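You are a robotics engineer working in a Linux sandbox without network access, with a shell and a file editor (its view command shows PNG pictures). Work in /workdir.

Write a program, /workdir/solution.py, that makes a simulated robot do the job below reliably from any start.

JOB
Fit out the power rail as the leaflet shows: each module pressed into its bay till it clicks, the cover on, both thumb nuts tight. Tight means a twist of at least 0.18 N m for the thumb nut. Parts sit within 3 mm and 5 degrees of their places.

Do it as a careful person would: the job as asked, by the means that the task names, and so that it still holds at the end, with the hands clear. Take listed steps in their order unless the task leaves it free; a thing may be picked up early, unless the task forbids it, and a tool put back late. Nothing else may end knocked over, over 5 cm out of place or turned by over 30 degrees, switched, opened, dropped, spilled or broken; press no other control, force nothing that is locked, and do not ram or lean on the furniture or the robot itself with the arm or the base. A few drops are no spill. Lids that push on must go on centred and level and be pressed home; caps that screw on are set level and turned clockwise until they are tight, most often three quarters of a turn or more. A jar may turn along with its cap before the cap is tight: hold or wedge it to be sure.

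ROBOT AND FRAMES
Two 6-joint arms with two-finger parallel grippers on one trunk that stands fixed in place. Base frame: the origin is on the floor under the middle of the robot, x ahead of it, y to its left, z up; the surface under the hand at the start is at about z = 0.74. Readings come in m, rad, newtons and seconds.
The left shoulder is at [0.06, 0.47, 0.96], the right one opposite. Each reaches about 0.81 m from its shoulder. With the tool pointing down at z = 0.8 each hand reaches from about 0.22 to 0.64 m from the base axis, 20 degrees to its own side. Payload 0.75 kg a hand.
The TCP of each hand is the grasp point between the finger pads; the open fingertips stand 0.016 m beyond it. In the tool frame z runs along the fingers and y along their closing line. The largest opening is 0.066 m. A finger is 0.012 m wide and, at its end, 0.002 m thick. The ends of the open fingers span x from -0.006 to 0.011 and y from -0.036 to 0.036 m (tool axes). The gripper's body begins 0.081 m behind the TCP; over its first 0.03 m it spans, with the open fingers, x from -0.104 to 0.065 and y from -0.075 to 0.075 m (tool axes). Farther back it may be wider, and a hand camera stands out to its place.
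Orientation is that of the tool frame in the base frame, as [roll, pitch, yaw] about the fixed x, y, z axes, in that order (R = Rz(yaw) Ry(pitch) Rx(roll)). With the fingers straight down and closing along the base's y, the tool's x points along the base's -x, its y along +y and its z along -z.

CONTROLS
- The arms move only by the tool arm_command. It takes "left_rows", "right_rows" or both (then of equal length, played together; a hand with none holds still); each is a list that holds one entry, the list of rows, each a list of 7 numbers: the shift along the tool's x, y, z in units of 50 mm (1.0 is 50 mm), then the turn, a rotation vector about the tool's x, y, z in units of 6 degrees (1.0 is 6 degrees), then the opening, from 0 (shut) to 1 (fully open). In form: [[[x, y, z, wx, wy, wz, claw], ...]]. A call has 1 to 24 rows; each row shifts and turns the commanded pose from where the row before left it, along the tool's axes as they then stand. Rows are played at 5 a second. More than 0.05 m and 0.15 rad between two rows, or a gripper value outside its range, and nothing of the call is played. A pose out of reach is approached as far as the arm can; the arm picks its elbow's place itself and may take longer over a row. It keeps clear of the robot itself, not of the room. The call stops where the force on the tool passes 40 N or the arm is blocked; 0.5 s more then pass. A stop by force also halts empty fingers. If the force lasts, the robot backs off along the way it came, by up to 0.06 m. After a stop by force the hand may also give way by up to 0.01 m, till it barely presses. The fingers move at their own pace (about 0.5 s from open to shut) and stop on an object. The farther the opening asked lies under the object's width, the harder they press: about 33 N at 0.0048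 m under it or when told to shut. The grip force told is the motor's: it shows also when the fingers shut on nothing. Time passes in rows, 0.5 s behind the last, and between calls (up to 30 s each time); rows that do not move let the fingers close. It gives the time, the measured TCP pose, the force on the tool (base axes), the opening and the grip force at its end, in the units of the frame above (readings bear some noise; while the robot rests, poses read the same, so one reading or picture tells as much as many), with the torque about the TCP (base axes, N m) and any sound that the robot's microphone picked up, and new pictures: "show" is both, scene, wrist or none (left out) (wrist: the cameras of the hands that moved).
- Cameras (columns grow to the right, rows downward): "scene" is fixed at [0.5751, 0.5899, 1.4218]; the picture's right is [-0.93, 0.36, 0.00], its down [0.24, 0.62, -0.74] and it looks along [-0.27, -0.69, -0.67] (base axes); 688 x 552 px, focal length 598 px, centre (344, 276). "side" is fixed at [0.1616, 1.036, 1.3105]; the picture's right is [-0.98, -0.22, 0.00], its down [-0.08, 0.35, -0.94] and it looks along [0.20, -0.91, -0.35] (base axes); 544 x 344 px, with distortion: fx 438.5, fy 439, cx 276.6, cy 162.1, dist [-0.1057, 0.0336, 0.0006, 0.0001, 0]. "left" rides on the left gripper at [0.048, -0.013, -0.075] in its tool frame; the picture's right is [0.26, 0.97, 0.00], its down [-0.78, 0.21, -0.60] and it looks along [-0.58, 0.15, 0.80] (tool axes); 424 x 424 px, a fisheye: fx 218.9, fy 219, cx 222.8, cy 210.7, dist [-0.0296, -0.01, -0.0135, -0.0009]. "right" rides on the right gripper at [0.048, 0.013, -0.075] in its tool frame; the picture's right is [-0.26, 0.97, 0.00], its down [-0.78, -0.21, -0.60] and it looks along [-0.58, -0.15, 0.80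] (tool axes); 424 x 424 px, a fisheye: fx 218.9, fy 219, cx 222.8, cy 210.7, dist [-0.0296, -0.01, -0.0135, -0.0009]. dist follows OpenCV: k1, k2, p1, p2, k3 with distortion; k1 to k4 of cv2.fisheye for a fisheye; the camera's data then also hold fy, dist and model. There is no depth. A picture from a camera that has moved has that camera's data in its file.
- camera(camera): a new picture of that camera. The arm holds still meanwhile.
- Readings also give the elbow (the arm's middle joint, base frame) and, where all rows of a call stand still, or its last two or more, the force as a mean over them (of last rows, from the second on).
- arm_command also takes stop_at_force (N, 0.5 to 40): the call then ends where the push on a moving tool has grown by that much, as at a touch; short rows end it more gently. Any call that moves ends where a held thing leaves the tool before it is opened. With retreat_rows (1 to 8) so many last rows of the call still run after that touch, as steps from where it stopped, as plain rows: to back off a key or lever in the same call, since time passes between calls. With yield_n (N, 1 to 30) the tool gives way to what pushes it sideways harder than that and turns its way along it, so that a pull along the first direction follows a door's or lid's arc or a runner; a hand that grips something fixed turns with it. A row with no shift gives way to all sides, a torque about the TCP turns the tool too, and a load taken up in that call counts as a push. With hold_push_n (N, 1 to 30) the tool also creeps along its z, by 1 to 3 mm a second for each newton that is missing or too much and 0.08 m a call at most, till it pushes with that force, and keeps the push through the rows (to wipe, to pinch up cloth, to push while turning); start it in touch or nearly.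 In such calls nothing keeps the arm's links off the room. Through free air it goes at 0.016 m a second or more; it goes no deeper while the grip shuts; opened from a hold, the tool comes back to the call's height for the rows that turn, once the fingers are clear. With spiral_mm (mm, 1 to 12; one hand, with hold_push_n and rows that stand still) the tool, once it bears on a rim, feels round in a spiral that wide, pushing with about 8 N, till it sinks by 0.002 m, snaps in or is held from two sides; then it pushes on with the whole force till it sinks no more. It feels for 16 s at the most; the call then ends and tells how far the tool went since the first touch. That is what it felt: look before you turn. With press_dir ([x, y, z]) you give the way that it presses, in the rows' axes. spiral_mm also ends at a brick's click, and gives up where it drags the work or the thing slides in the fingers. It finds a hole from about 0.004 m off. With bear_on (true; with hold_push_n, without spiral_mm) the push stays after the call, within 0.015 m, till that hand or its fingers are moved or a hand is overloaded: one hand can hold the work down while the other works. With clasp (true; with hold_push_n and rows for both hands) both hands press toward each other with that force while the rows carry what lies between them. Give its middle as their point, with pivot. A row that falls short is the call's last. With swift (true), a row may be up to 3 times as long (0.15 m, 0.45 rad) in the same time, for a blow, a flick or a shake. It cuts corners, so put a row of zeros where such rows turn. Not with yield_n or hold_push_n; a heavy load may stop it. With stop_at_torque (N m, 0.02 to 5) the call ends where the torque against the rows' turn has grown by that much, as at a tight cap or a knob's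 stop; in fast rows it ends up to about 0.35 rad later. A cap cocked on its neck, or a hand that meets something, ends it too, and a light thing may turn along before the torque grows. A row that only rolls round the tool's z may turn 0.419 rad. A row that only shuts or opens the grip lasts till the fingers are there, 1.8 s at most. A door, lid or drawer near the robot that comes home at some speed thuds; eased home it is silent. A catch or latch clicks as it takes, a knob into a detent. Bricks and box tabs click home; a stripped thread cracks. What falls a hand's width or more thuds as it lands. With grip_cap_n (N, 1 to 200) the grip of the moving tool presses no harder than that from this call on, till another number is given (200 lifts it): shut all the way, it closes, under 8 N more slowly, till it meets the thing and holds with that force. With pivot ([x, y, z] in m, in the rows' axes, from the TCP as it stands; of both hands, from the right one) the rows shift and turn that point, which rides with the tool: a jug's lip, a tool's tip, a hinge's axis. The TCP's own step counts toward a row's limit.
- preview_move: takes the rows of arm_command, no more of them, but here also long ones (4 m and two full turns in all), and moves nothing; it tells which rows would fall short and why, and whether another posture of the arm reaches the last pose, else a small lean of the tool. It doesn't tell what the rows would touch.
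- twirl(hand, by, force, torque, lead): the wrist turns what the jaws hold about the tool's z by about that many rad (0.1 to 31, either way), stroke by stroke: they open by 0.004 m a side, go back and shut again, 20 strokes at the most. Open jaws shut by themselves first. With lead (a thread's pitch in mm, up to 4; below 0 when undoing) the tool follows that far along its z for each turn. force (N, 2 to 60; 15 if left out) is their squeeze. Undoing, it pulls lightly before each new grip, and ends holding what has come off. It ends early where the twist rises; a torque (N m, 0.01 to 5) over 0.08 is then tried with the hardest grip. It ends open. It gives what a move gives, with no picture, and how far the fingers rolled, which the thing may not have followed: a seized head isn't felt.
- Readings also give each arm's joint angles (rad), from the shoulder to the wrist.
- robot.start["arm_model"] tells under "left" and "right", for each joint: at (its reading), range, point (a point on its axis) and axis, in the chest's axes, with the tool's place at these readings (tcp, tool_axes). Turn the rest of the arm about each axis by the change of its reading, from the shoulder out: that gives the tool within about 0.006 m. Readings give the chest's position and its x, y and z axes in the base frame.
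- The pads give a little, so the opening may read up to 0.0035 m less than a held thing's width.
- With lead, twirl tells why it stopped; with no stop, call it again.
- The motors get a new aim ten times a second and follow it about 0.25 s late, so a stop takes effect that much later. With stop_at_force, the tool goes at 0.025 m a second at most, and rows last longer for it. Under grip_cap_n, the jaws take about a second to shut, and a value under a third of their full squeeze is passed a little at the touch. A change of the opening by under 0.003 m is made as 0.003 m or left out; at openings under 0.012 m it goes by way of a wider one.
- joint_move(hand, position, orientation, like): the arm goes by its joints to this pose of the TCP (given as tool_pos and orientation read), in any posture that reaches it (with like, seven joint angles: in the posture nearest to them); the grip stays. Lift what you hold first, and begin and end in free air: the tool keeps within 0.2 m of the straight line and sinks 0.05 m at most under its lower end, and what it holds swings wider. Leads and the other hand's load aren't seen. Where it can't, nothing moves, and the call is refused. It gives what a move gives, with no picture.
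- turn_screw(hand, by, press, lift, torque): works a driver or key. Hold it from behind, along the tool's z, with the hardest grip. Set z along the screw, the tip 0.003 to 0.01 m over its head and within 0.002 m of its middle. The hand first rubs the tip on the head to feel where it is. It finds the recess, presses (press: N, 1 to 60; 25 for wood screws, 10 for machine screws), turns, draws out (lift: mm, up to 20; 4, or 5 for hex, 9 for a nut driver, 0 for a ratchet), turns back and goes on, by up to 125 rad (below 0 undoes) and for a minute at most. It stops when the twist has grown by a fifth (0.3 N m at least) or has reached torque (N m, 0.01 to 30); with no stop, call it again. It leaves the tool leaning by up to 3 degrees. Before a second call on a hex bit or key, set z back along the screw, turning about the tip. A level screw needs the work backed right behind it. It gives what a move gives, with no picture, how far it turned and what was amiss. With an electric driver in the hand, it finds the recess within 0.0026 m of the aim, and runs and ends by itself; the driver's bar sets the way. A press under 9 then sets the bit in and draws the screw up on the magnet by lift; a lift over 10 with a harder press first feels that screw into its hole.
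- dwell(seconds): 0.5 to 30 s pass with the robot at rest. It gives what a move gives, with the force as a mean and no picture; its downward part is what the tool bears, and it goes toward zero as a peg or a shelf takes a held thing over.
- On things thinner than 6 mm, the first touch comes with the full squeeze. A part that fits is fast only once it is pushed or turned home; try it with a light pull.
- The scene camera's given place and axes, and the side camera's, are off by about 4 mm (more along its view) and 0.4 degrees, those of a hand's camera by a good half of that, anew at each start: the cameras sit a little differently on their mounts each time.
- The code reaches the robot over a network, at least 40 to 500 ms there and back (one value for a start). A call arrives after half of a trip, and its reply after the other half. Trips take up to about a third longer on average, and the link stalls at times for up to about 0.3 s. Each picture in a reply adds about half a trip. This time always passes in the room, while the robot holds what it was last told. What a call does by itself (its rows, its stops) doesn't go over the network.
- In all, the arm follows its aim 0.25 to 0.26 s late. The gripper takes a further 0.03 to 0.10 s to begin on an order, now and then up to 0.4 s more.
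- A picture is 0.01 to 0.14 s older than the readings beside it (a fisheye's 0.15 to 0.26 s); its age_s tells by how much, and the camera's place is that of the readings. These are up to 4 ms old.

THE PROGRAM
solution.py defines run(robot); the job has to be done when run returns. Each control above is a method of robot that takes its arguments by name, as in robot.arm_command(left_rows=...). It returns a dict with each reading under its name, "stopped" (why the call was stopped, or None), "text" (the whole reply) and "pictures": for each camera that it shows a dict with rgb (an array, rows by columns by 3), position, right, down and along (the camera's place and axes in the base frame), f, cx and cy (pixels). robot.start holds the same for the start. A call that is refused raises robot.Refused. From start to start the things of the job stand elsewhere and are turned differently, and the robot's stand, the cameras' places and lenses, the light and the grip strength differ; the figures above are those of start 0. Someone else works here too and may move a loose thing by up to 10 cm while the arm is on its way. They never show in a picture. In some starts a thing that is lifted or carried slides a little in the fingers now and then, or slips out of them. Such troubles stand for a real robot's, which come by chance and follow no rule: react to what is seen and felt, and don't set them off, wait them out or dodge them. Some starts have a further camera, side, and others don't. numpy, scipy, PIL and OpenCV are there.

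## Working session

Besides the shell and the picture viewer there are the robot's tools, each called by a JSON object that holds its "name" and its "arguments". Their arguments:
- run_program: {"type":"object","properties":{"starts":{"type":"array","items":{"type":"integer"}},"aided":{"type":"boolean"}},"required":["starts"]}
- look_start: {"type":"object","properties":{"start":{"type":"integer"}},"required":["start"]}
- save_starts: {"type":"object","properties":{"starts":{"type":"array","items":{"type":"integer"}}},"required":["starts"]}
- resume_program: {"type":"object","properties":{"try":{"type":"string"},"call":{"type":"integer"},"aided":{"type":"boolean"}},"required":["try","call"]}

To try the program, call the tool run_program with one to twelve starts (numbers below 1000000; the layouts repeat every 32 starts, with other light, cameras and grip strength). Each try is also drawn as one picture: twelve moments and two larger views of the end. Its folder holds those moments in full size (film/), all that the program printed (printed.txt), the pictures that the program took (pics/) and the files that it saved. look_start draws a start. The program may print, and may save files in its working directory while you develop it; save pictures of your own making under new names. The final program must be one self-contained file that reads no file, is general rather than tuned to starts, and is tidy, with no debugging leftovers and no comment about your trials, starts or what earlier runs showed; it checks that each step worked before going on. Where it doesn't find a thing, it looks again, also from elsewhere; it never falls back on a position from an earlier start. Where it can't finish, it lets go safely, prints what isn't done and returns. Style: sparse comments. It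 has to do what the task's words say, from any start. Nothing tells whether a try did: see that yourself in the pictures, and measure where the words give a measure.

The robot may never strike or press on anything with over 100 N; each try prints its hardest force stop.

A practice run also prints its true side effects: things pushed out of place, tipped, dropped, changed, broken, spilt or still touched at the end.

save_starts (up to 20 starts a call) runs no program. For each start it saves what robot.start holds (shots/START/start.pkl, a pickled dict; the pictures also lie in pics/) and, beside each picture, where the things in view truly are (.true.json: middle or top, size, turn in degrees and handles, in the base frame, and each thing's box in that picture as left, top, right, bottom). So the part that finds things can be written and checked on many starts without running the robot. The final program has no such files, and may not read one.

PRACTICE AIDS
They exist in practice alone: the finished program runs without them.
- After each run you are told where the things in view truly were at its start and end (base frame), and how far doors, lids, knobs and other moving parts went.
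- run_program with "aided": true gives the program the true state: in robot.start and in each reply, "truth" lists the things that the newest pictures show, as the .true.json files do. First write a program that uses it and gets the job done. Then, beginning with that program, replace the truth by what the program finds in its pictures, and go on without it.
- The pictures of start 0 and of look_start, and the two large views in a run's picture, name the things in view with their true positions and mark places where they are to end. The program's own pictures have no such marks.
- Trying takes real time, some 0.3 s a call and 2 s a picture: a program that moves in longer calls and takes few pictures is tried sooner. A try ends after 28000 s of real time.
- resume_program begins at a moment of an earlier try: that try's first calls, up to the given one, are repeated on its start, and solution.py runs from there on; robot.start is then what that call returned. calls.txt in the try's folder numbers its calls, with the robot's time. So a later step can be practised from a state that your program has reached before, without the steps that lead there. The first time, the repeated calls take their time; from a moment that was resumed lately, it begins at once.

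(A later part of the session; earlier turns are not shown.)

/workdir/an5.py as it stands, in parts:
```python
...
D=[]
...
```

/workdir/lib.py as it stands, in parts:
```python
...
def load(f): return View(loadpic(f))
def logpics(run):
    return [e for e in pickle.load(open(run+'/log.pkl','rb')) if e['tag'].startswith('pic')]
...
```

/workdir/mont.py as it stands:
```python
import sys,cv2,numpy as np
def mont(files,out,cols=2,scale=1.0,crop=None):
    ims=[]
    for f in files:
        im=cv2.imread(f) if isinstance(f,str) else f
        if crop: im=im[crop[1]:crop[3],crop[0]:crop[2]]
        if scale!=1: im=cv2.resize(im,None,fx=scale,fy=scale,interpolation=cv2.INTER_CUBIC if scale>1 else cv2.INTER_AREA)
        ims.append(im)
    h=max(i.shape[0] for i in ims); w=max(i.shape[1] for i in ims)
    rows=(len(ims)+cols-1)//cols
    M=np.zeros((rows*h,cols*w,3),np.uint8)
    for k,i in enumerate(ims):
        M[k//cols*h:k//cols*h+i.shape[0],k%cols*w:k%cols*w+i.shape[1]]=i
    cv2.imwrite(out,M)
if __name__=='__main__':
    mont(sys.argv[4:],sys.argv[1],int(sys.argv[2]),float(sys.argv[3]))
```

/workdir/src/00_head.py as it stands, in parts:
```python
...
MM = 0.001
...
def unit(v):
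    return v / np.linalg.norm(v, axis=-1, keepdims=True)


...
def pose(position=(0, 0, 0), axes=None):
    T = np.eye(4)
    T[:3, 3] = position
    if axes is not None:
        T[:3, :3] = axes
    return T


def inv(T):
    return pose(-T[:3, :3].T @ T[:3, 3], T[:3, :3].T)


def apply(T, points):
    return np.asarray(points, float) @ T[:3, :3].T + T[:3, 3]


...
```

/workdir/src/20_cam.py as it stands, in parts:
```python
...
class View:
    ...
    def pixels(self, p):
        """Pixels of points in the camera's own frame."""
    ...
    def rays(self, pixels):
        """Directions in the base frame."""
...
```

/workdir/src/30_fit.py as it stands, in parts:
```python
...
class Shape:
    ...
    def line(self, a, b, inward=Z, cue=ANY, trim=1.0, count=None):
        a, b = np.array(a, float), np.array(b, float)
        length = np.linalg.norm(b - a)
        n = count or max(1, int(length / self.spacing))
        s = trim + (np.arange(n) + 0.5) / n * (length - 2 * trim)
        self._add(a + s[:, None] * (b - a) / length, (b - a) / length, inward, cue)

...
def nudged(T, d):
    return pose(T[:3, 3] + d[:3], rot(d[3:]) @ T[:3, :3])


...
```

```bash
cd /workdir && cat exp/e2.py exp/r2.py an2.py an5.py; ls shots/0/pics; cat shots/0/pics/*scene.true.json | head -80
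```

```text
import pickle
LOG=[]
np.set_printoptions(precision=1,suppress=True,linewidth=200)
def read(r,h): return pose(r[h+'_tool_pos'],Rotation.from_euler('xyz',r[h+'_orientation']).as_matrix())
class H:
    def __init__(s,robot,h):
        s.robot,s.h=robot,h; s.cmd=read(robot.start,h); s.claw=1.0; s.r=robot.start; s.c=Chain(robot.start,h)
        s.lag=np.array([[-3,-5,-14,-8,0,-6],[3,30,2,8,10,6]])*1e-3
    @property
    def T(s): return read(s.r,s.h)
    @property
    def q(s): return s.c.inverse(s.T)
    def play(s,poses,rest=0,**kw):
        rows=[];P=s.cmd
        for Q in poses:
            d,a=apart(P,Q); n=max(1,math.ceil(d/.04),math.ceil(a/.13)); A=P
            for i in range(1,n+1):
                B=between(A,Q,i/n); D=inv(P)@B; P=B
                rows.append([float(v) for v in [*(D[:3,3]/0.05),*(rotvec(D)/(6*DEG)),s.claw]])
        rows+=[[0,0,0,0,0,0,s.claw]]*rest
        q0=s.q
        for i in range(0,len(rows),24):
            s.r=s.robot.arm_command(**{s.h+'_rows':[rows[i:i+24]]},**kw)
        s.cmd=P
        LOG.append(dict(tag='move',h=s.h,cmd=s.cmd,r=dict(s.r),q0=q0))
    def go(s,T,rest=2):
        qa=s.c.inverse(s.cmd); qb=s.c.inverse(T); n=max(1,math.ceil(np.abs(qa-qb).max()/.12)); ps=[]
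        for i in range(1,n+1):
            P=s.c.forward(qa+(qb-qa)*i/n); P[2,3]=max(P[2,3],s.cmd[2,3]+(T[2,3]-s.cmd[2,3])*i/n); ps.append(P)
        s.play(ps,rest)
    def settle(s,T,n=6,rest=1):
        qt=s.c.inverse(T); errs=[]
        for k in range(n):
            q=s.q; d=qt-q; e=q-s.c.inverse(s.cmd)
            errs.append(np.round(np.linalg.norm(s.T[:3,3]-T[:3,3])*1e3,1))
            if errs[-1]<0.4 and apart(s.T,T)[1]<0.3*DEG: break
            tol=np.array([.4,.4,.7,2,1.5,3])*1e-3
            lag=np.where(d>tol,np.minimum(s.lag[0],e),np.where(d<-tol,np.maximum(s.lag[1],e),e))
            s.play([s.c.forward(qt-lag)],rest)
            e=s.q-s.c.inverse(s.cmd)
            s.lag[0]=np.where(d>tol,e,s.lag[0]); s.lag[1]=np.where(d<-tol,e,s.lag[1])
        print('settle',[float(e) for e in errs],'lag',s.lag[0]*1e3,s.lag[1]*1e3)
    def note(s,tag):
        r=s.r; M=s.T
        print(tag,'pos',M[:3,3]*1e3,'err',(M[:3,3]-s.cmd[:3,3])*1000,rotvec(M@inv(s.cmd))/DEG,'eq',(s.q-s.c.inverse(s.cmd))*1e3,'F',r[s.h+'_contact_force'],'T',r[s.h+'_torque'],r['stopped'] or '')
    def pic(s,tag='',cam=None):
        r=s.robot.camera(camera=cam or s.h)
        LOG.append(dict(tag='pic '+tag,h=s.h,cmd=s.cmd,r=r,last=s.r))
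        return r
def P_(p,hd,ln): return pose(p,tool_axes(hd*DEG,ln*DEG))
def run(robot):
    L,R=H(robot,'left'),H(robot,'right')
    rng=np.random.default_rng(0)
    R.go(P_([0.33,-0.33,0.98],0,0))
    T=P_([0.55,0.10,0.87],0,30); L.go(T); L.settle(T)
    for k in range(10):
        T=nudged(T,rng.normal(size=6)*[.001,.001,.001,.008,.008,.008]); L.settle(T)
    L.go(P_([0.45,0.45,0.86],0,0)); L.go(P_([0.45,0.45,0.80],0,0))
    for c in (1,.68,.4,0):
        L.claw=c; L.play([],4); L.pic(f'gap {c}')
    print(robot.preview_move(left_rows=[[[0,0,0,0,0,0,0],[-6,0,0,0,0,0,0]]])['text'])
    L.go(P_([0.55,0.43,0.80],0,30)); T=P_([0.55,0.43,0.77],0,30); L.go(T); L.note('above')
    for k in range(14):
        L.play([shifted(L.cmd,-Z*0.005)],2); L.note('down')
        if L.r['left_contact_force'][2]>28: break
    L.play([T],2); L.note('back')
    L.play([shifted(T,-Z*0.04)],0,stop_at_force=6); L.note('touch'); print(L.r['text'][:600])
    L.cmd=L.T; L.play([],3); L.note('rest')
    L.play([shifted(L.cmd,Z*0.03)],2); L.note('up30')
    L.play([shifted(L.cmd,-Z*0.012)],2); L.note('down12')
    d=[float(v) for v in L.cmd[:3,:3].T@-Z]
    L.play([],15,hold_push_n=20,press_dir=d); L.note('hold'); print(L.r['text'][:600])
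    L.play([],3); L.note('rest')
    L.play([shifted(L.cmd,Z*0.03)],2); L.note('up30')
    L.claw=1
    L.play([shifted(L.cmd,Z*0.12)],2); L.note('up120')
    L.go(P_([0.35,0.35,0.98],0,0))
    R.go(P_([0.36,-0.25,0.84],0,0)); R.go(P_([0.36,-0.25,0.82],0,0))
    for c in (1,.68,.4,0):
        R.claw=c; R.play([],4); R.pic(f'gap {c}')
    R.claw=1
    R.go(P_([0.36,-0.25,0.95],0,0))
    for hd in (0,90,180):
        R.go(P_([0.40,-0.15,0.87],hd-20,0)); R.pic('shape','scene'); R.pic('shape','side')
    R.go(P_([0.33,-0.33,0.98],0,0))
    pickle.dump(LOG,open('log.pkl','wb'))
from geo import *
from scipy.optimize import least_squares
P=logpics('runs/004_start1'); st=pickle.load(open('shots/1/start.pkl','rb'))
V=[Picture(list(e['r']['pictures'].values())[0]) for e in P]
F=pickle.load(open('F.pkl','rb')); g=pickle.load(open('g.pkl','rb')); g.update(l0=13,l1=25); sh=scene(g)
T=pose([0.503,-0.035,0.75],rot(Z*-90*DEG))
def read(r,h): return pose(r[h+'_tool_pos'],Rotation.from_euler('xyz',r[h+'_orientation']).as_matrix())
for h,ids in(('left',[1,2,3,4,5,6,7,8,9,10,11,13]),('right',[0,16,17,18,20])):
    c=Chain(st,h); D=[]
    for i in ids:
        darkmask(V[i]); f=refine([V[i]],sh,F[i],[.03]*3+[.2]*3); M=read(P[i]['last'],h); mount=inv(M)@V[i].T
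        print(i,round(f.score,2),f.count,mount[:3,3]*1e3,'tool err',offset_of(T@inv(f.T)@M,M)*[1e3,1e3,1e3,57,57,57])
        D.append((c.inverse(M),mount,V[i].T,f))
    def res(x):
        r=[]
        for q,mount,C,f in D:
            Ct=c.forward(q+x[:6])@nudged(mount,x[6:12])
            w,U=np.linalg.eigh(f.info); S=(U*np.sqrt(1/(1/np.maximum(w,1e-9)+ (0.3e-3)**2)))@U.T
            r.append(S@offset_of(C@inv(Ct)@nudged(T,x[12:18]),f.T))
        return np.concatenate(r+[x[:6]/.1,x[6:9]/.002,x[9:12]/.005,x[12:15]/.0005,x[15:]/.002])
    x=least_squares(res,np.zeros(18)).x
    print('offs deg',x[:6]/DEG,'mount',x[6:9]*1e3,x[9:12]/DEG)
    for (q,mount,C,f),i in zip(D,ids):
        Ct=c.forward(q+x[:6])@nudged(mount,x[6:12])
        print(i,np.round(offset_of(T@inv(f.T)@C,Ct)*[1e3,1e3,1e3,57,57,57],1))
from geo import *
def read(r,h): return pose(r[h+'_tool_pos'],Rotation.from_euler('xyz',r[h+'_orientation']).as_matrix())
D=[]
for e in logpics('runs/005_start6'):
    if 'gap' in e['tag']: D.append((Picture(e['r']['pictures'][e['h']]),read(e['last'],e['h']),e['last'][e['h']+'_finger_gap']*1000,e['h']))
for s in range(32):
    d=pickle.load(open(f'shots/{s}/start.pkl','rb'))
    for h in('left','right'): D.append((Picture(d['pictures'][h]),read(d,h),d[h+'_finger_gap']*1000,h))
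def mounted(p,h):
    return p.T
if __name__=='__main__':
    ims=[]
    for i in(0,2):
        p,M,gap,h=D[i]; print(gap)
        for k in(-1,1):
            ims.append(ortho(p,M@pose([0,k*gap/2000,0],np.array([X,Z,-Y]).T),(-.035,.045),(-.08,.025),.0002,.01))
    mont([np.uint8(255*(i/255)**.5) for i in ims],'v/a.png',4)
000_left.json
000_left.png
000_left.true.json
000_right.json
000_right.png
000_right.true.json
000_scene.json
000_scene.png
000_scene.true.json
000_side.json
000_side.png
000_side.true.json
{"time_s": 0.0, "things": [{"name": "rail cover", "centre": [0.435, -0.085, 0.766], "size": [0.284, 0.058, 0.008], "yaw": -90.0, "tilt": 0, "foot_top_z": [0.762, 0.77], "box": [239, 237, 324, 367]}, {"name": "red switch module", "centre": [0.394, -0.376, 0.773], "size": [0.045, 0.048, 0.047], "yaw": -47.0, "tilt": 0, "foot_top_z": [0.75, 0.797], "box": [239, 171, 273, 207]}, {"name": "white mains module", "centre": [0.377, 0.174, 0.77], "size": [0.045, 0.048, 0.047], "yaw": 146.0, "tilt": 16, "foot_top_z": [0.739, 0.802], "box": [353, 385, 398, 441]}, {"name": "white mains module", "centre": [0.583, -0.375, 0.773], "size": [0.045, 0.048, 0.047], "yaw": -79.0, "tilt": 0, "foot_top_z": [0.75, 0.797], "box": [138, 191, 174, 230]}, {"name": "blue charging module", "centre": [0.418, 0.098, 0.773], "size": [0.045, 0.048, 0.047], "yaw": 93.0, "tilt": 0, "foot_top_z": [0.75, 0.797], "box": [304, 350, 348, 403]}, {"name": "thumb nut", "centre": [0.553, 0.219, 0.758], "size": [0.026, 0.026, 0.016], "yaw": -28.0, "tilt": 0, "foot_top_z": [0.75, 0.766], "box": [242, 479, 266, 504]}, {"name": "thumb nut", "centre": [0.488, -0.409, 0.753], "size": [0.026, 0.026, 0.016], "yaw": -177.0, "tilt": 90, "foot_top_z": [0.737, 0.768], "box": [197, 191, 212, 206]}, {"name": "power rail board",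 "centre": [0.493, -0.085, 0.751], "size": [0.62, 0.21, 0.022], "yaw": -90.0, "tilt": 0, "foot_top_z": [0.74, 0.762], "box": [152, 198, 384, 516]}, {"name": "power rail", "centre": [0.553, -0.085, 0.781], "size": [0.284, 0.058, 0.063], "yaw": -90.0, "tilt": 0, "foot_top_z": [0.75, 0.813], "box": [168, 242, 244, 396]}]}
```

View /workdir/start0/pics/000_scene.png

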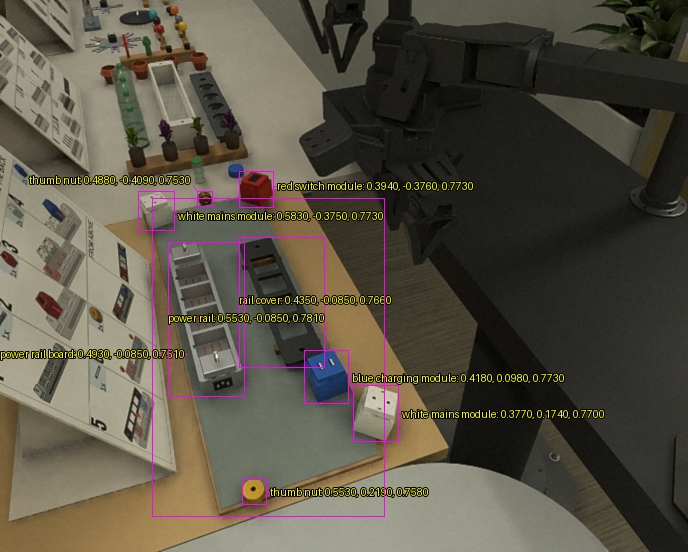

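View /workdir/start0/pics/000_left.png

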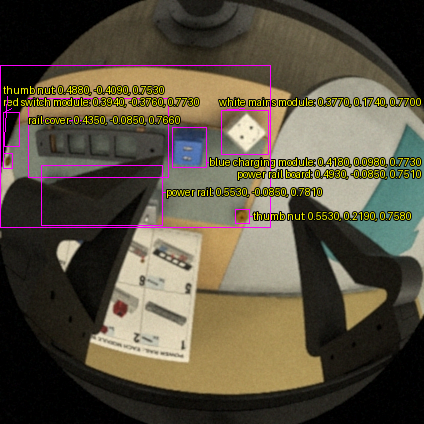

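```bash
cd /workdir && cat > t.py <<'E'
from geo import *
P=logpics('runs/004_start1')
for i,e in enumerate(P): print(i,e['tag'],e['h'],np.round(e['last'][e['h']+'_tool_pos'],3))
ims=[list(e['r']['pictures'].values())[0]['rgb'][:,:,::-1] for e in P[:24]]
ims=[cv2.resize(i,(424,424)) for i in ims]
mont(ims[:12],'v/a.png',4); mont(ims[12:],'v/b.png',4)
E
python3 t.py
```

```text
0 pic  right [ 0.33  -0.328  0.978]
1 pic  left [0.448 0.12  0.903]
2 pic  left [0.47  0.062 0.872]
3 pic  left [0.501 0.041 0.854]
4 pic  left [ 0.501 -0.01   0.843]
5 pic  left [0.496 0.038 0.823]
6 pic  left [0.497 0.04  0.852]
7 pic  left [0.499 0.088 0.852]
8 pic  left [0.501 0.09  0.852]
9 pic  left [0.418 0.204 0.84 ]
10 pic  left [0.419 0.204 0.827]
11 pic  left [0.42  0.205 0.833]
12 pic  left [0.489 0.285 0.802]
13 pic  left [0.565 0.191 0.843]
14 pic  left [0.565 0.191 0.843]
15 pic  left [0.565 0.191 0.843]
16 pic  right [ 0.45  -0.15   0.903]
17 pic  right [ 0.502 -0.108  0.857]
18 pic  right [ 0.498 -0.158  0.852]
19 pic  right [ 0.468 -0.286  0.829]
20 pic  right [ 0.468 -0.286  0.829]
21 pic  right [ 0.589 -0.288  0.8  ]
22 pic  right [ 0.386 -0.036  0.833]
23 pic  right [ 0.386 -0.034  0.833]
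24 pic  right [ 0.386 -0.034  0.833]
25 pic  right [ 0.386 -0.034  0.833]
```

View /workdir/v/a.png

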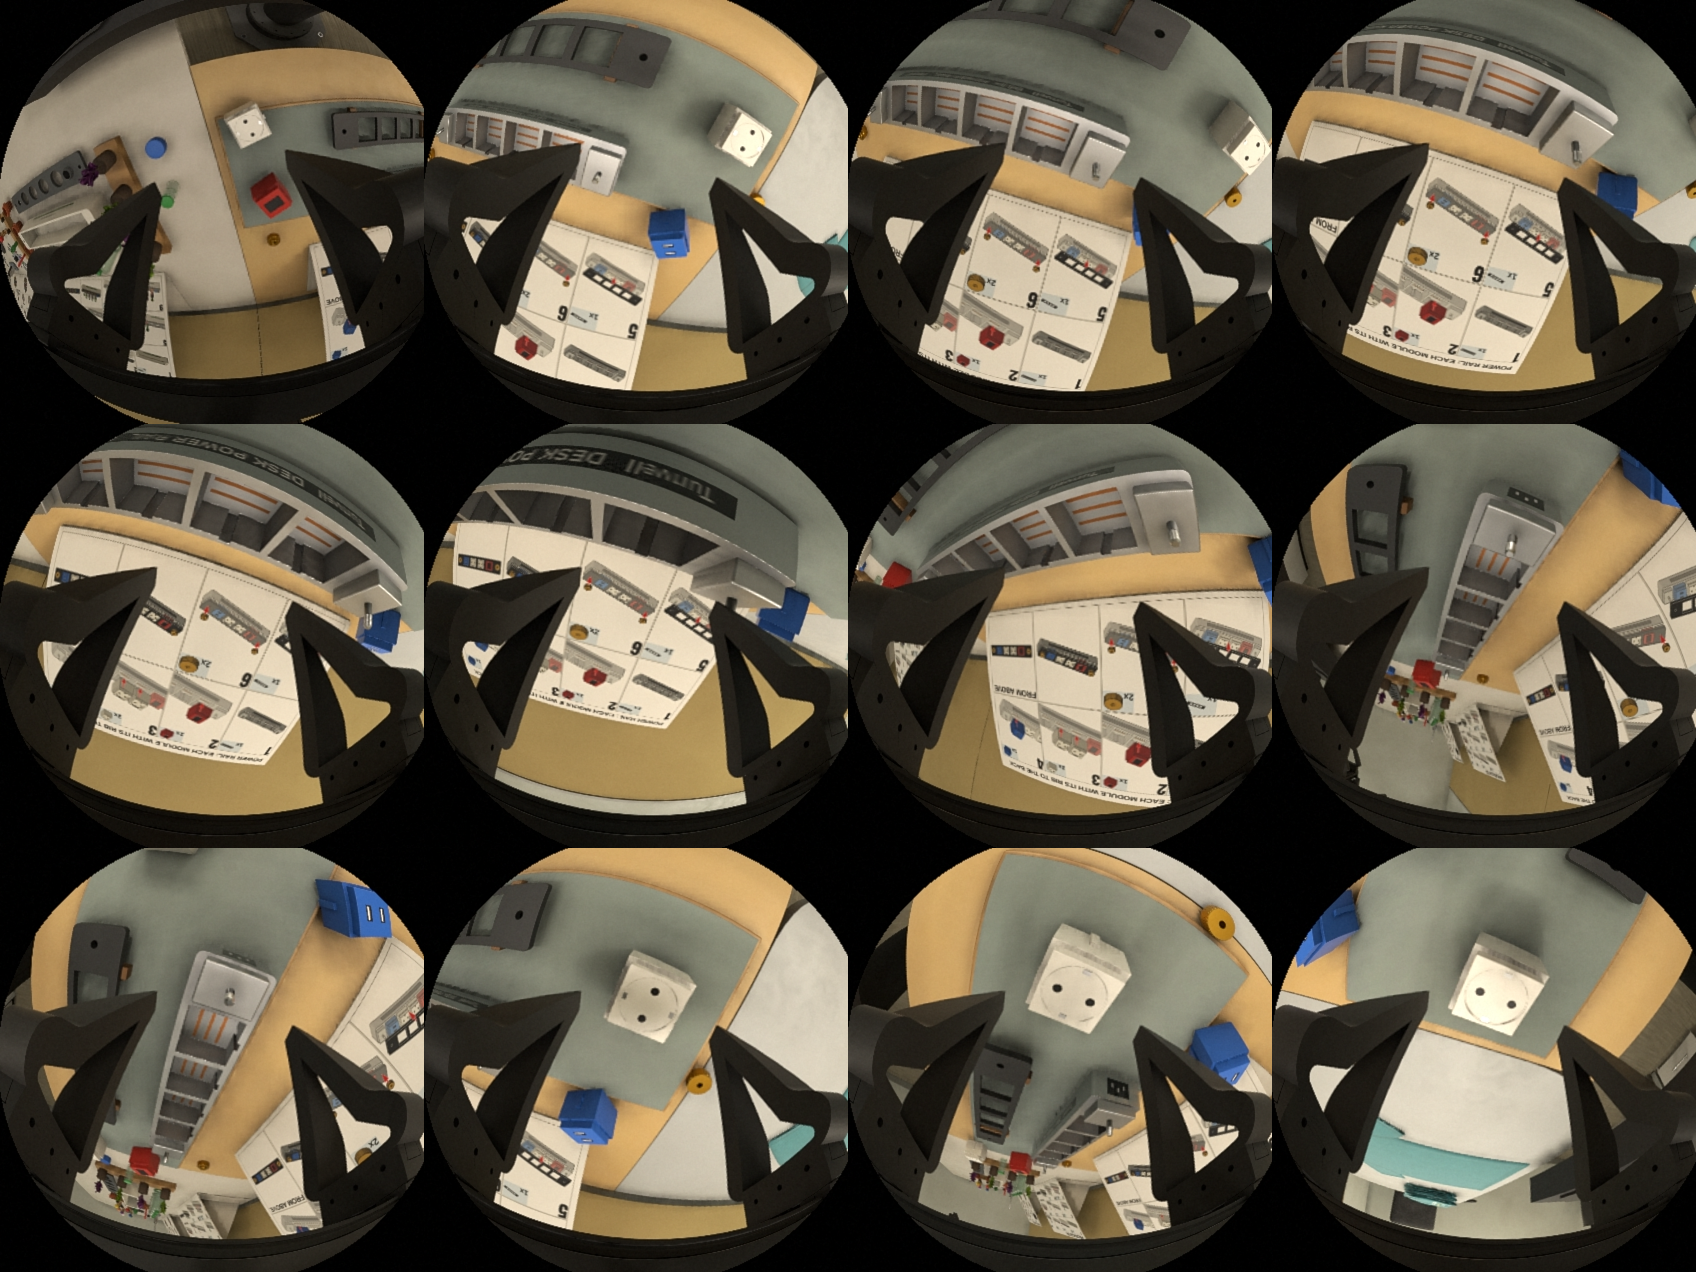

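View /workdir/v/b.png

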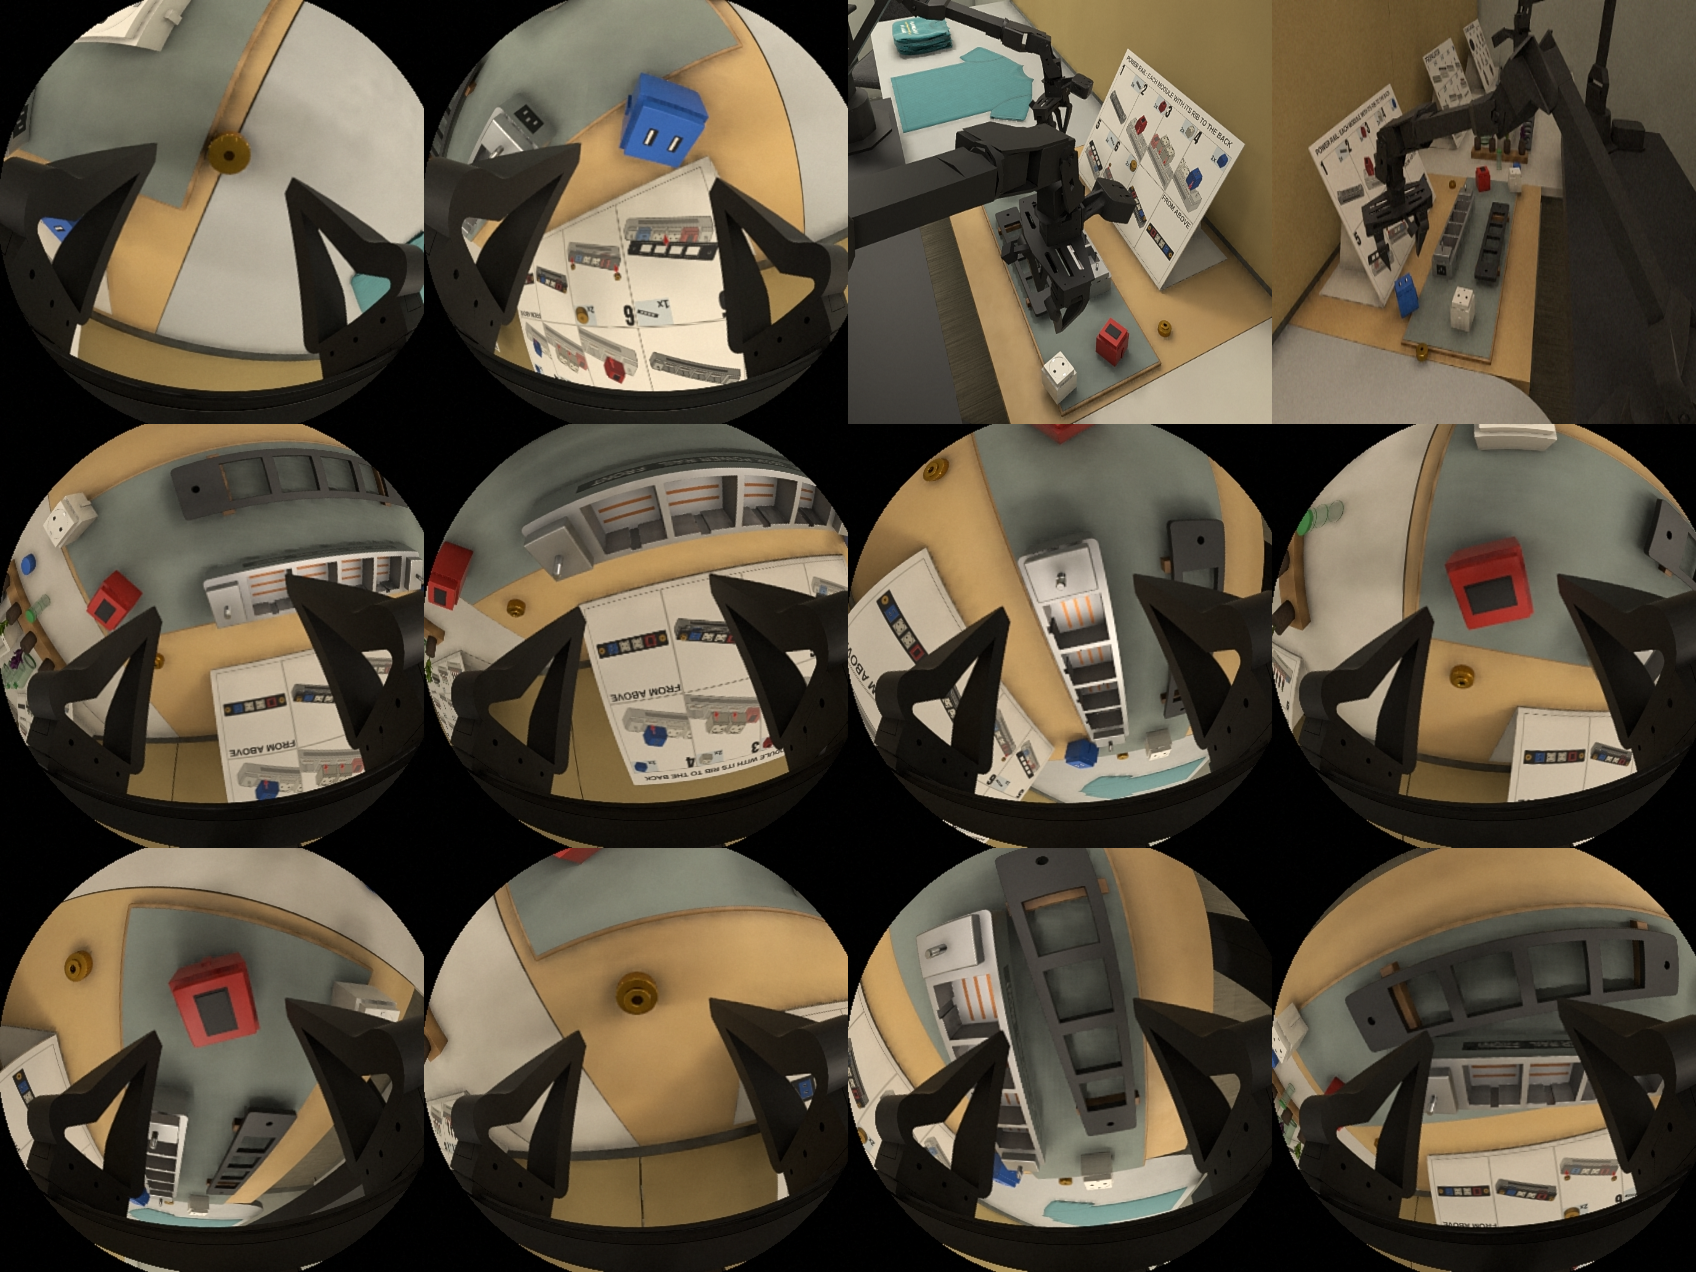

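```bash
cd /workdir && cat > t.py <<'E'
from an5 import *
ims=[]
for i in range(4):
    p,M,gap,h=D[i]; print(gap,h,(inv(M)@p.T)[:3,3]*1e3)
    im=np.uint8(255*(p.rgb[:,:,::-1]/255)**.55); im=cv2.resize(im,None,fx=2.2,fy=2.2,interpolation=cv2.INTER_CUBIC)[220:]
    for u in range(0,424,20): cv2.putText(im,str(u),(int(u*2.2),10),0,.33,(0,255,255)); cv2.line(im,(int(u*2.2),0),(int(u*2.2),5),(0,255,255))
    for u in range(120,424,20): cv2.putText(im,str(u),(6,int(u*2.2)-216),0,.33,(0,255,255)); cv2.line(im,(0,int(u*2.2)-220),(5,int(u*2.2)-220),(0,255,255))
    ims.append(im)
mont(ims,'v/a.png',2)
E
python3 t.py
```

```text
66.10000000000001 left [ 47.7333 -13.1204 -74.8218]
45.1 left [ 47.8066 -13.3435 -74.6903]
26.0 left [ 47.7066 -13.3433 -74.6898]
0.0 left [ 47.7814 -13.2681 -74.6554]
```

View /workdir/v/a.png

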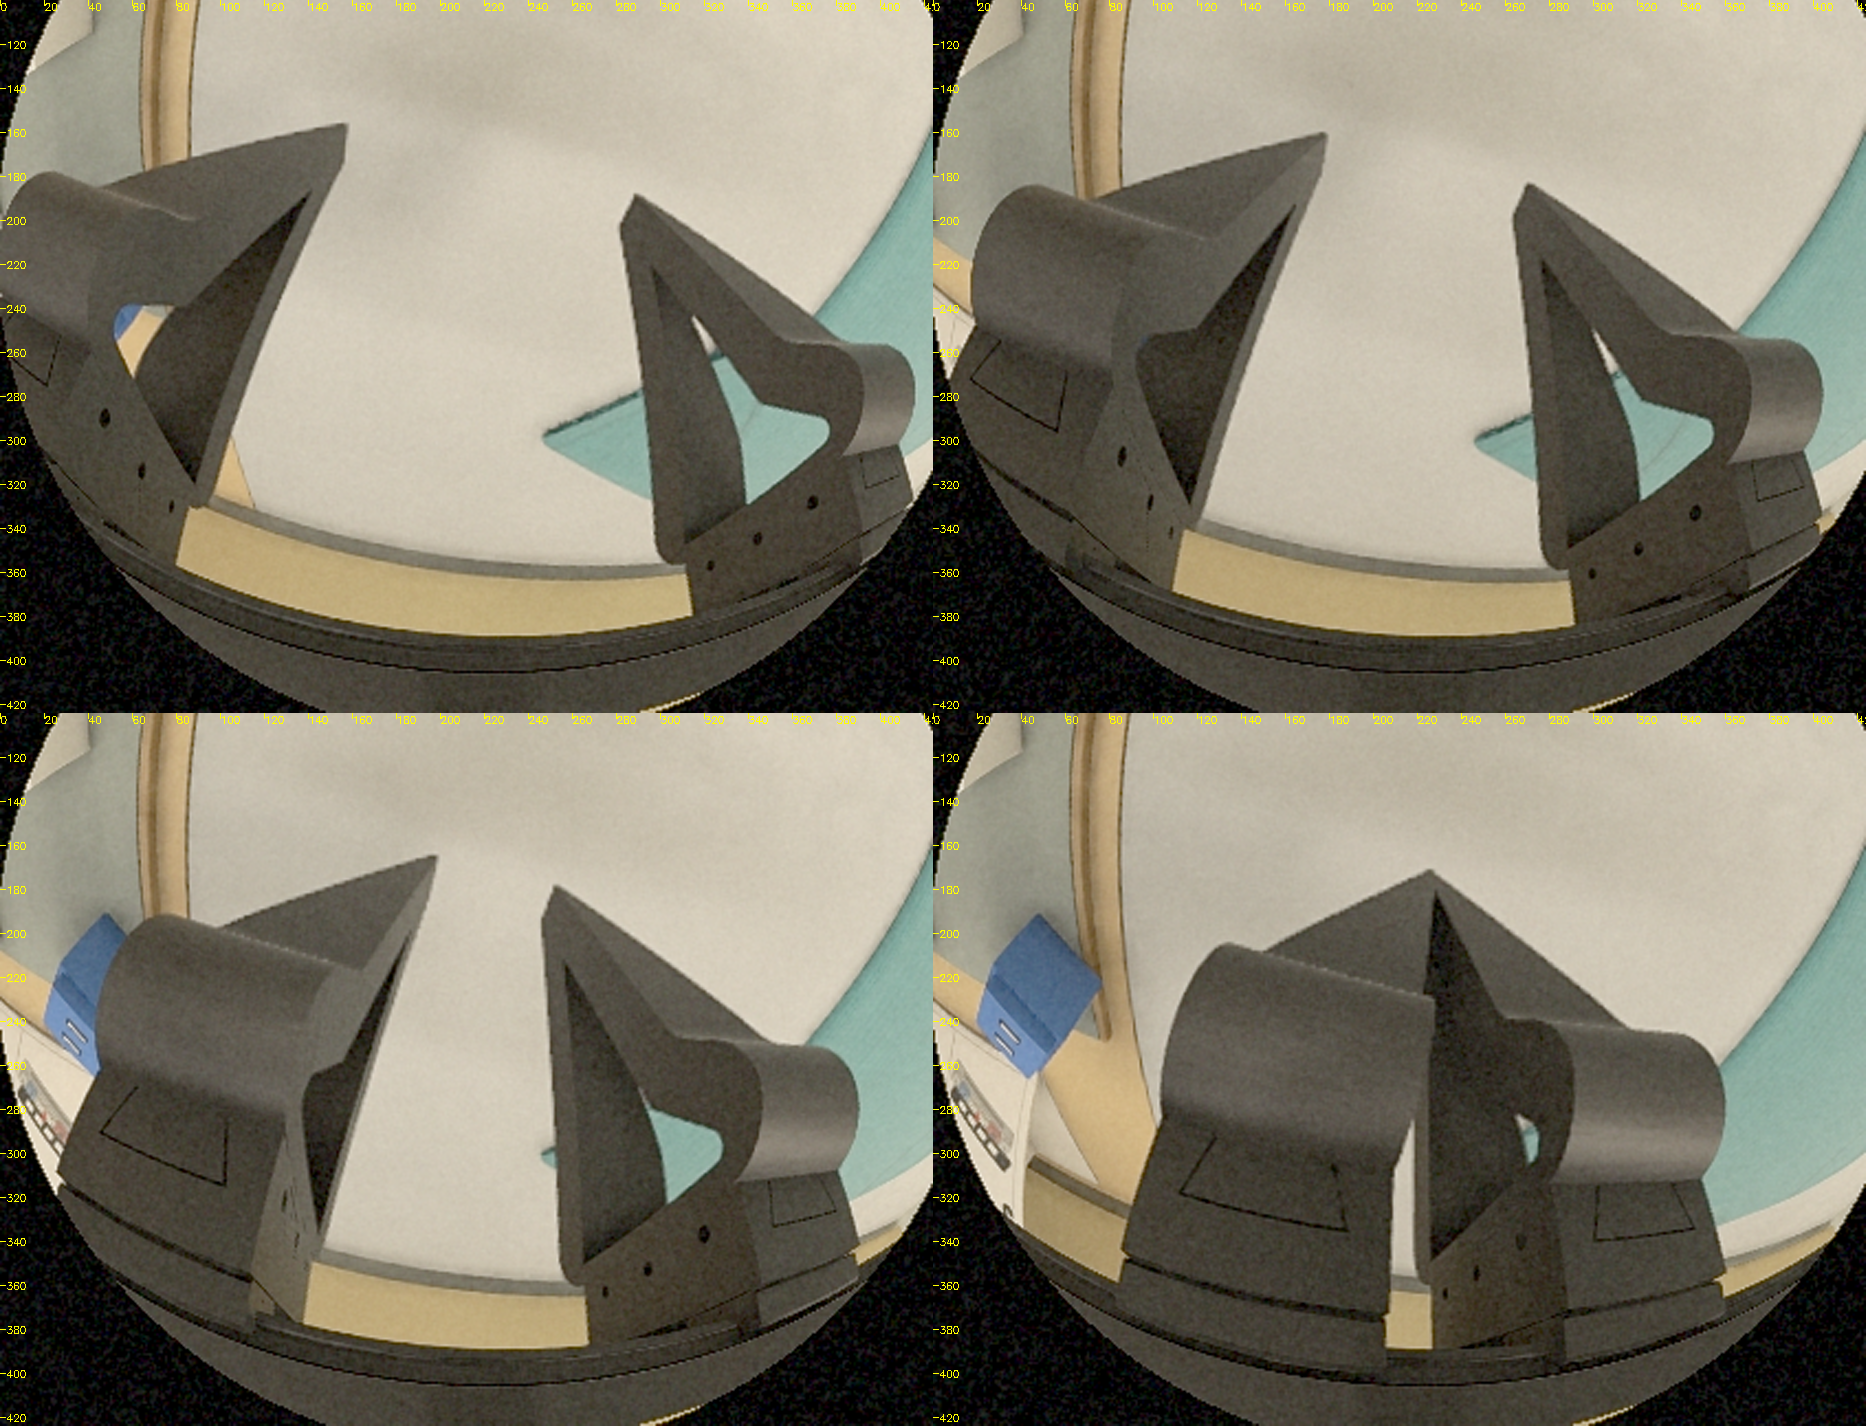

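```bash
cd /workdir && cat > t.py <<'E'
from an5 import *
from scipy.optimize import least_squares
O=[(0,0),(933,0),(0,713),(933,713)]
N=None
pts=dict(A=[((347,123),(636,195)),((1326,132),(1529,183)),((437,855),(556,885)),((1429,870),N)],
B=[((344,160),(620,228)),((1322,170),(1513,215)),(N,(542,917)),(N,N)],
C=[((309,190),(652,263)),((1296,204),(1541,259)),(N,(565,962)),(N,N)],
D=[((196,485),(685,543)),((1190,503),(1568,549)),((319,1232),(583,1263)),(N,(1432,1258))],
E=[((105,418),(812,502)),((1122,456),(1695,513)),((285,1198),(704,1234)),(N,(1521,1241))],
F=[((171,506),(710,566)),((1171,533),(1592,574)),(N,(605,1292)),(N,(1445,1294))],
G=[(N,(843,455)),((1112,372),(1728,464)),((296,1105),(735,1182)),((1392,1165),(1551,1181))],
H=[(N,(898,446)),((973,326),(1803,451)),((100,1075),(838,1172)),((1161,1122),(1705,1178))],
I=[((195,220),(775,338)),((1205,240),(1665,333)),((362,972),(680,1038)),(N,(1505,1018))],
J=[((208,495),(655,545)),(N,(1540,555)),(N,(561,1270)),(N,(1415,1265))],
K=[((48,172),(878,346)),((1035,185),(1780,340)),((160,914),(815,1047)),((1225,943),(1675,1034))],
L=[(N,(913,500)),(N,(1819,520)),((57,1170),(857,1240)),((1122,1250),(1724,1272))],
)
L={'outer':[((100,187),(845,343)),((1118,190),(1745,337)),((220,927),(770,1045)),((1266,950),(1632,1028))]}
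names=list(pts)
def res(x):
    r=[]
    for j,n in enumerate(names):
        for i in range(4):
            p,M,gap,h=D[i]; C=nudged(inv(M)@p.T,x[:6]*1e-3)
            for k,uv in zip((-1,1),pts[n][i]):
                if uv is None: continue
                uv=(np.array(uv)-O[i]+[0,220]+.5)/2.2-.5
                P=x[6+3*j:9+3*j]*[1,k,1]+[0,k*gap/2,0]
                r.append(p.pixels(apply(inv(C),P*MM))-uv)
    return np.concatenate(r+[x[:3]/20,x[3:6]/4])
x0=np.concatenate([np.zeros(6)]+[[0,0,-20]]*len(names)).astype(float)
s=least_squares(res,x0,loss='soft_l1'); x=s.x
print(x[:6],np.abs(s.fun).mean())
for j,n in enumerate(names): print(n,x[6+3*j:9+3*j].round(1))
# outer edge direction
A=x[6:9]; Ns=[]
for i in range(4):
    p,M,gap,h=D[i]; C=nudged(inv(M)@p.T,x[:6]*1e-3); p.T=C
    for k,uv in zip((-1,1),L['outer'][i]):
        uv=(np.array(uv)-O[i]+[0,220]+.5)/2.2-.5
        a=(A*[1,k,1]+[0,k*(gap/2+1),0])*MM-C[:3,3]
        Ns.append(unit(np.cross(a,p.rays(uv)))*[1,k,1])
u,s,v=np.linalg.svd(np.array(Ns)); print(s,v[-1]/v[-1][2]*-60)
E
python3 t.py
```

```text
[ 0.0007  0.2684 -0.0026  1.0528  0.0279 -3.8296] 0.8436750265775267
A [ 4.3  0.2 17.5]
B [-3.9 -0.7 16. ]
C [-1.5  1.4 -2. ]
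D [-19.9   6.4 -53.4]
E [  8.2   7.1 -59.9]
F [-14.3   6.6 -60.3]
G [ 15.7   6.8 -57. ]
H [ 15.8  24.8 -57.8]
I [ 15.1   5.2 -36.8]
J [-28.9   6.3 -51.8]
K [ 20.5  24.7 -41. ]
L [ 15.4  24.9 -68.7]
[2.8015 0.3894 0.01  ] [ 12.6707  24.2067 -60.    ]
```

```bash
cd /workdir
cat > t.py <<'E'
from lib import *
rows=[]
for s in range(32):
    th={}
    for f in glob.glob(f'shots/{s}/pics/*.true.json'):
        for t in json.load(open(f))['things']: th[(t['name'],tuple(t['centre']))]=t
    b=[t for t in th.values() if t['name']=='power rail board'][0]['centre']
    print(s,b[:2],' '.join(f"{t['name'][:1]}({(t['centre'][0]-b[0])*1e3:.0f},{(t['centre'][1]-b[1])*1e3:.0f},{(t['foot_top_z'][0]-.74)*1e3:.0f}|{t['tilt']})" for t in sorted(th.values(),key=lambda t:t['centre'][1]) if 'module' in t['name'] or 'nut' in t['name']))
def read(r,h): return pose(r[h+'_tool_pos'],Rotation.from_euler('xyz',r[h+'_orientation']).as_matrix())
import matplotlib; matplotlib.use('Agg')
E
python3 t.py; python3 - <<'E'
import pickle
d=pickle.load(open('/workdir/shots/0/start.pkl','rb'))
print(d.keys()); print(d['arm_model']['left']['range']); print(d['text'][:1500])
E
```

```text
0 [0.493, -0.085] t(-5,-324,-3|90) r(-99,-291,10|0) w(90,-290,10|0) b(-75,183,10|0) w(-116,259,-1|16) t(60,304,10|0)
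1 [0.443, -0.035] w(-91,-266,10|0) t(148,-257,0|180) r(28,-253,10|0) b(123,227,0|12) w(-25,241,10|0) t(47,323,0|0)
2 [0.493, 0.015] w(-83,-245,10|0) t(-12,-226,10|0) r(114,-202,-1|16) w(94,196,10|0) b(-125,281,0|16) t(38,321,-2|13)
3 [0.443, -0.035] r(42,-318,-1|18) t(-140,-293,0|180) w(101,-190,10|0) b(30,218,10|0) w(-129,250,-1|15) t(26,303,10|0)
4 [0.543, 0.015] t(-37,-332,-6|90) w(-122,-267,-1|14) r(90,-219,10|0) w(-41,225,10|0) b(-127,279,-1|11) t(43,324,0|0)
5 [0.543, -0.085] t(26,-300,10|0) w(-76,-285,10|0) r(-94,-213,10|0) w(-59,227,10|0) t(114,245,-6|38) b(21,303,10|0)
6 [0.493, 0.015] w(-15,-282,10|0) t(66,-268,10|0) r(-92,-211,10|0) t(-55,190,10|0) w(-59,249,10|0) b(60,286,10|0)
7 [0.493, -0.135] w(6,-327,0|12) r(-47,-245,10|0) t(13,-220,10|0) t(119,-62,0|0) b(-37,209,10|0) w(-95,304,10|0)
8 [0.443, -0.035] r(122,-272,0|12) w(-121,-266,0|13) t(-100,-176,10|0) w(91,191,10|0) t(-118,196,-3|90) b(55,280,10|0)
9 [0.443, -0.035] r(-32,-329,0|16) w(-124,-226,-1|12) t(-2,-4,10|0) t(-15,265,10|0) w(85,268,10|0) b(-69,285,10|0)
10 [0.493, 0.015] r(-15,-296,10|0) w(79,-262,10|0) t(121,-197,-3|90) t(-128,214,-3|90) w(3,258,10|0) b(78,279,10|0)
11 [0.493, -0.135] w(-94,-216,10|0) r(100,-193,10|0) t(10,-181,10|0) b(-61,193,10|0) w(24,215,10|0) t(90,281,10|0)
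12 [0.493, -0.035] w(-96,-331,-1|16) r(28,-260,10|0) t(-118,-100,0|0) w(-86,235,10|0) b(88,272,10|0) t(-70,291,10|0)
13 [0.443, 0.065] t(45,-320,-2|14) r(129,-256,0|16) w(-28,-246,10|0) t(-16,203,10|0) w(87,229,10|0) b(-6,303,10|0)
14 [0.493, 0.065] r(128,-235,-1|16) t(23,-232,10|0) w(-69,-223,10|0) w(-34,186,10|0) t(-51,261,10|0) b(22,287,10|0)
15 [0.443, -0.085] w(19,-305,10|0) r(125,-243,-1|14) t(-88,-241,10|0) b(29,193,10|0) w(41,274,10|0) t(-83,320,-3|14)
16 [0.443, -0.085] w(-34,-190,10|0) r(-125,-188,-1|12) t(48,-188,10|0) w(-18,198,10|0) b(-40,304,10|0) t(-107,322,-2|13)
17 [0.443, -0.135] r(92,-258,10|0) w(4,-228,10|0) t(-57,-224,10|0) t(-47,220,10|0) w(-127,239,-1|15) b(35,334,0|15)
18 [0.443, -0.085] w(-8,-268,10|0) r(-127,-241,0|12) t(-120,-36,0|0) b(-71,232,10|0) w(32,250,10|0) t(-101,305,6|12)
19 [0.493, -0.035] w(-57,-276,10|0) t(115,-235,-3|14) r(50,-218,10|0) w(122,228,0|12) t(20,262,10|0) b(-79,277,10|0)
20 [0.493, -0.035] r(-125,-319,0|15) w(11,-293,10|0) t(-69,-170,10|0) t(74,177,10|0) w(124,243,0|16) b(-125,282,0|19)
21 [0.543, 0.015] t(61,-256,10|0) r(130,-221,-1|14) w(-120,-205,-1|14) w(61,237,10|0) b(-63,277,10|0) t(7,295,10|0)
22 [0.543, -0.135] r(68,-296,10|0) w(-83,-218,10|0) t(33,-202,10|0) w(-95,239,10|0) t(67,273,10|0) b(-27,328,-1|21)
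23 [0.493, 0.015] w(-27,-329,0|18) r(70,-296,10|0) t(-79,-170,10|0) w(-15,188,10|0) t(-91,228,10|0) b(45,325,0|13)
24 [0.593, -0.085] w(43,-301,10|0) t(-122,-294,-3|90) r(-41,-229,10|0) t(47,176,10|0) b(-26,276,10|0) w(-129,309,-1|12)
25 [0.493, -0.135] w(-117,-303,-1|14) r(80,-285,10|0) t(53,-186,10|0) w(-125,248,-2|22) t(2,261,10|0) b(113,275,-1|17)
26 [0.493, -0.035] w(-23,-325,-1|17) t(70,-269,10|0) r(-49,-232,10|0) t(115,192,-2|14) b(-76,283,10|0) w(74,286,10|0)
27 [0.493, -0.135] w(1,-271,10|0) r(78,-197,10|0) t(2,-123,10|0) w(58,302,10|0) t(-115,302,-2|15) b(-53,304,10|0)
28 [0.443, -0.135] w(50,-289,10|0) t(-63,-258,10|0) r(130,-228,0|12) t(-3,217,10|0) w(123,218,0|12) b(-87,323,-1|14)
29 [0.443, -0.135] r(48,-290,10|0) t(-77,-257,10|0) w(25,-189,10|0) t(-29,180,10|0) w(52,227,10|0) b(-34,336,0|15)
30 [0.443, -0.035] t(19,-274,10|0) r(97,-260,10|0) w(-31,-199,10|0) w(-39,222,10|0) t(25,297,10|0) b(-36,332,-1|16)
31 [0.443, -0.035] w(36,-272,10|0) r(-47,-271,10|0) t(-115,-212,-2|14) t(120,103,0|0) b(-93,192,10|0) w(91,251,10|0)
dict_keys(['stopped', 'text', 'clock', 'left_tool_pos', 'left_orientation', 'left_contact_force', 'left_torque', 'left_finger_gap', 'left_grip_force', 'left_joint angles', 'left_elbow', 'right_tool_pos', 'right_orientation', 'right_contact_force', 'right_torque', 'right_finger_gap', 'right_grip_force', 'right_joint angles', 'right_elbow', 'chest position', 'chest axes', 'pictures', 'arm_model'])
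[[-3.05433, 3.05433], [-1.81514, 1.22173], [0.0, 0.0], [0.03491, 3.10669], [-3.05433, 3.05433], [-1.8326, 2.19911], [-3.05433, 3.05433]]
clock: 0.0
left_tool_pos: [0.3295, 0.1304, 1.013]
left_orientation: [3.133, -0.007, 3.141]
left_contact_force: [0.6, 0.1, -0.1]
left_torque: [0.03, 0.03, 0.0]
left_finger_gap: 0.0659
left_grip_force: 0.1
left_joint angles: [0.901, 0.267, 0.0, 1.372, 0.0, 1.513, 0.899]
left_elbow: [0.1451, 0.363, 1.2339]
right_tool_pos: [0.3128, -0.1672, 1.1047]
right_orientation: [-3.135, -0.007, -3.14]
right_contact_force: [0.1, -0.1, -1.0]
right_torque: [-0.01, -0.01, -0.01]
right_finger_gap: 0.0659
right_grip_force: 0.1
right_joint angles: [0.874, 0.143, 0.0, 1.241, 0.002, 1.768, 0.873]
right_elbow: [0.1251, -0.3919, 1.248]
chest position: [0.0, -0.0001, 0.96]
chest axes: [[1.0, 0.0004, 0.0], [-0.0004, 1.0, 0.0], [0.0, 0.0, 1.0]]Traceback (most recent call last):
  File "/workdir/t.py", line 10, in <module>
    import matplotlib; matplotlib.use('Agg')
    ^^^^^^^^^^^^^^^^^
ModuleNotFoundError: No module named 'matplotlib'
```

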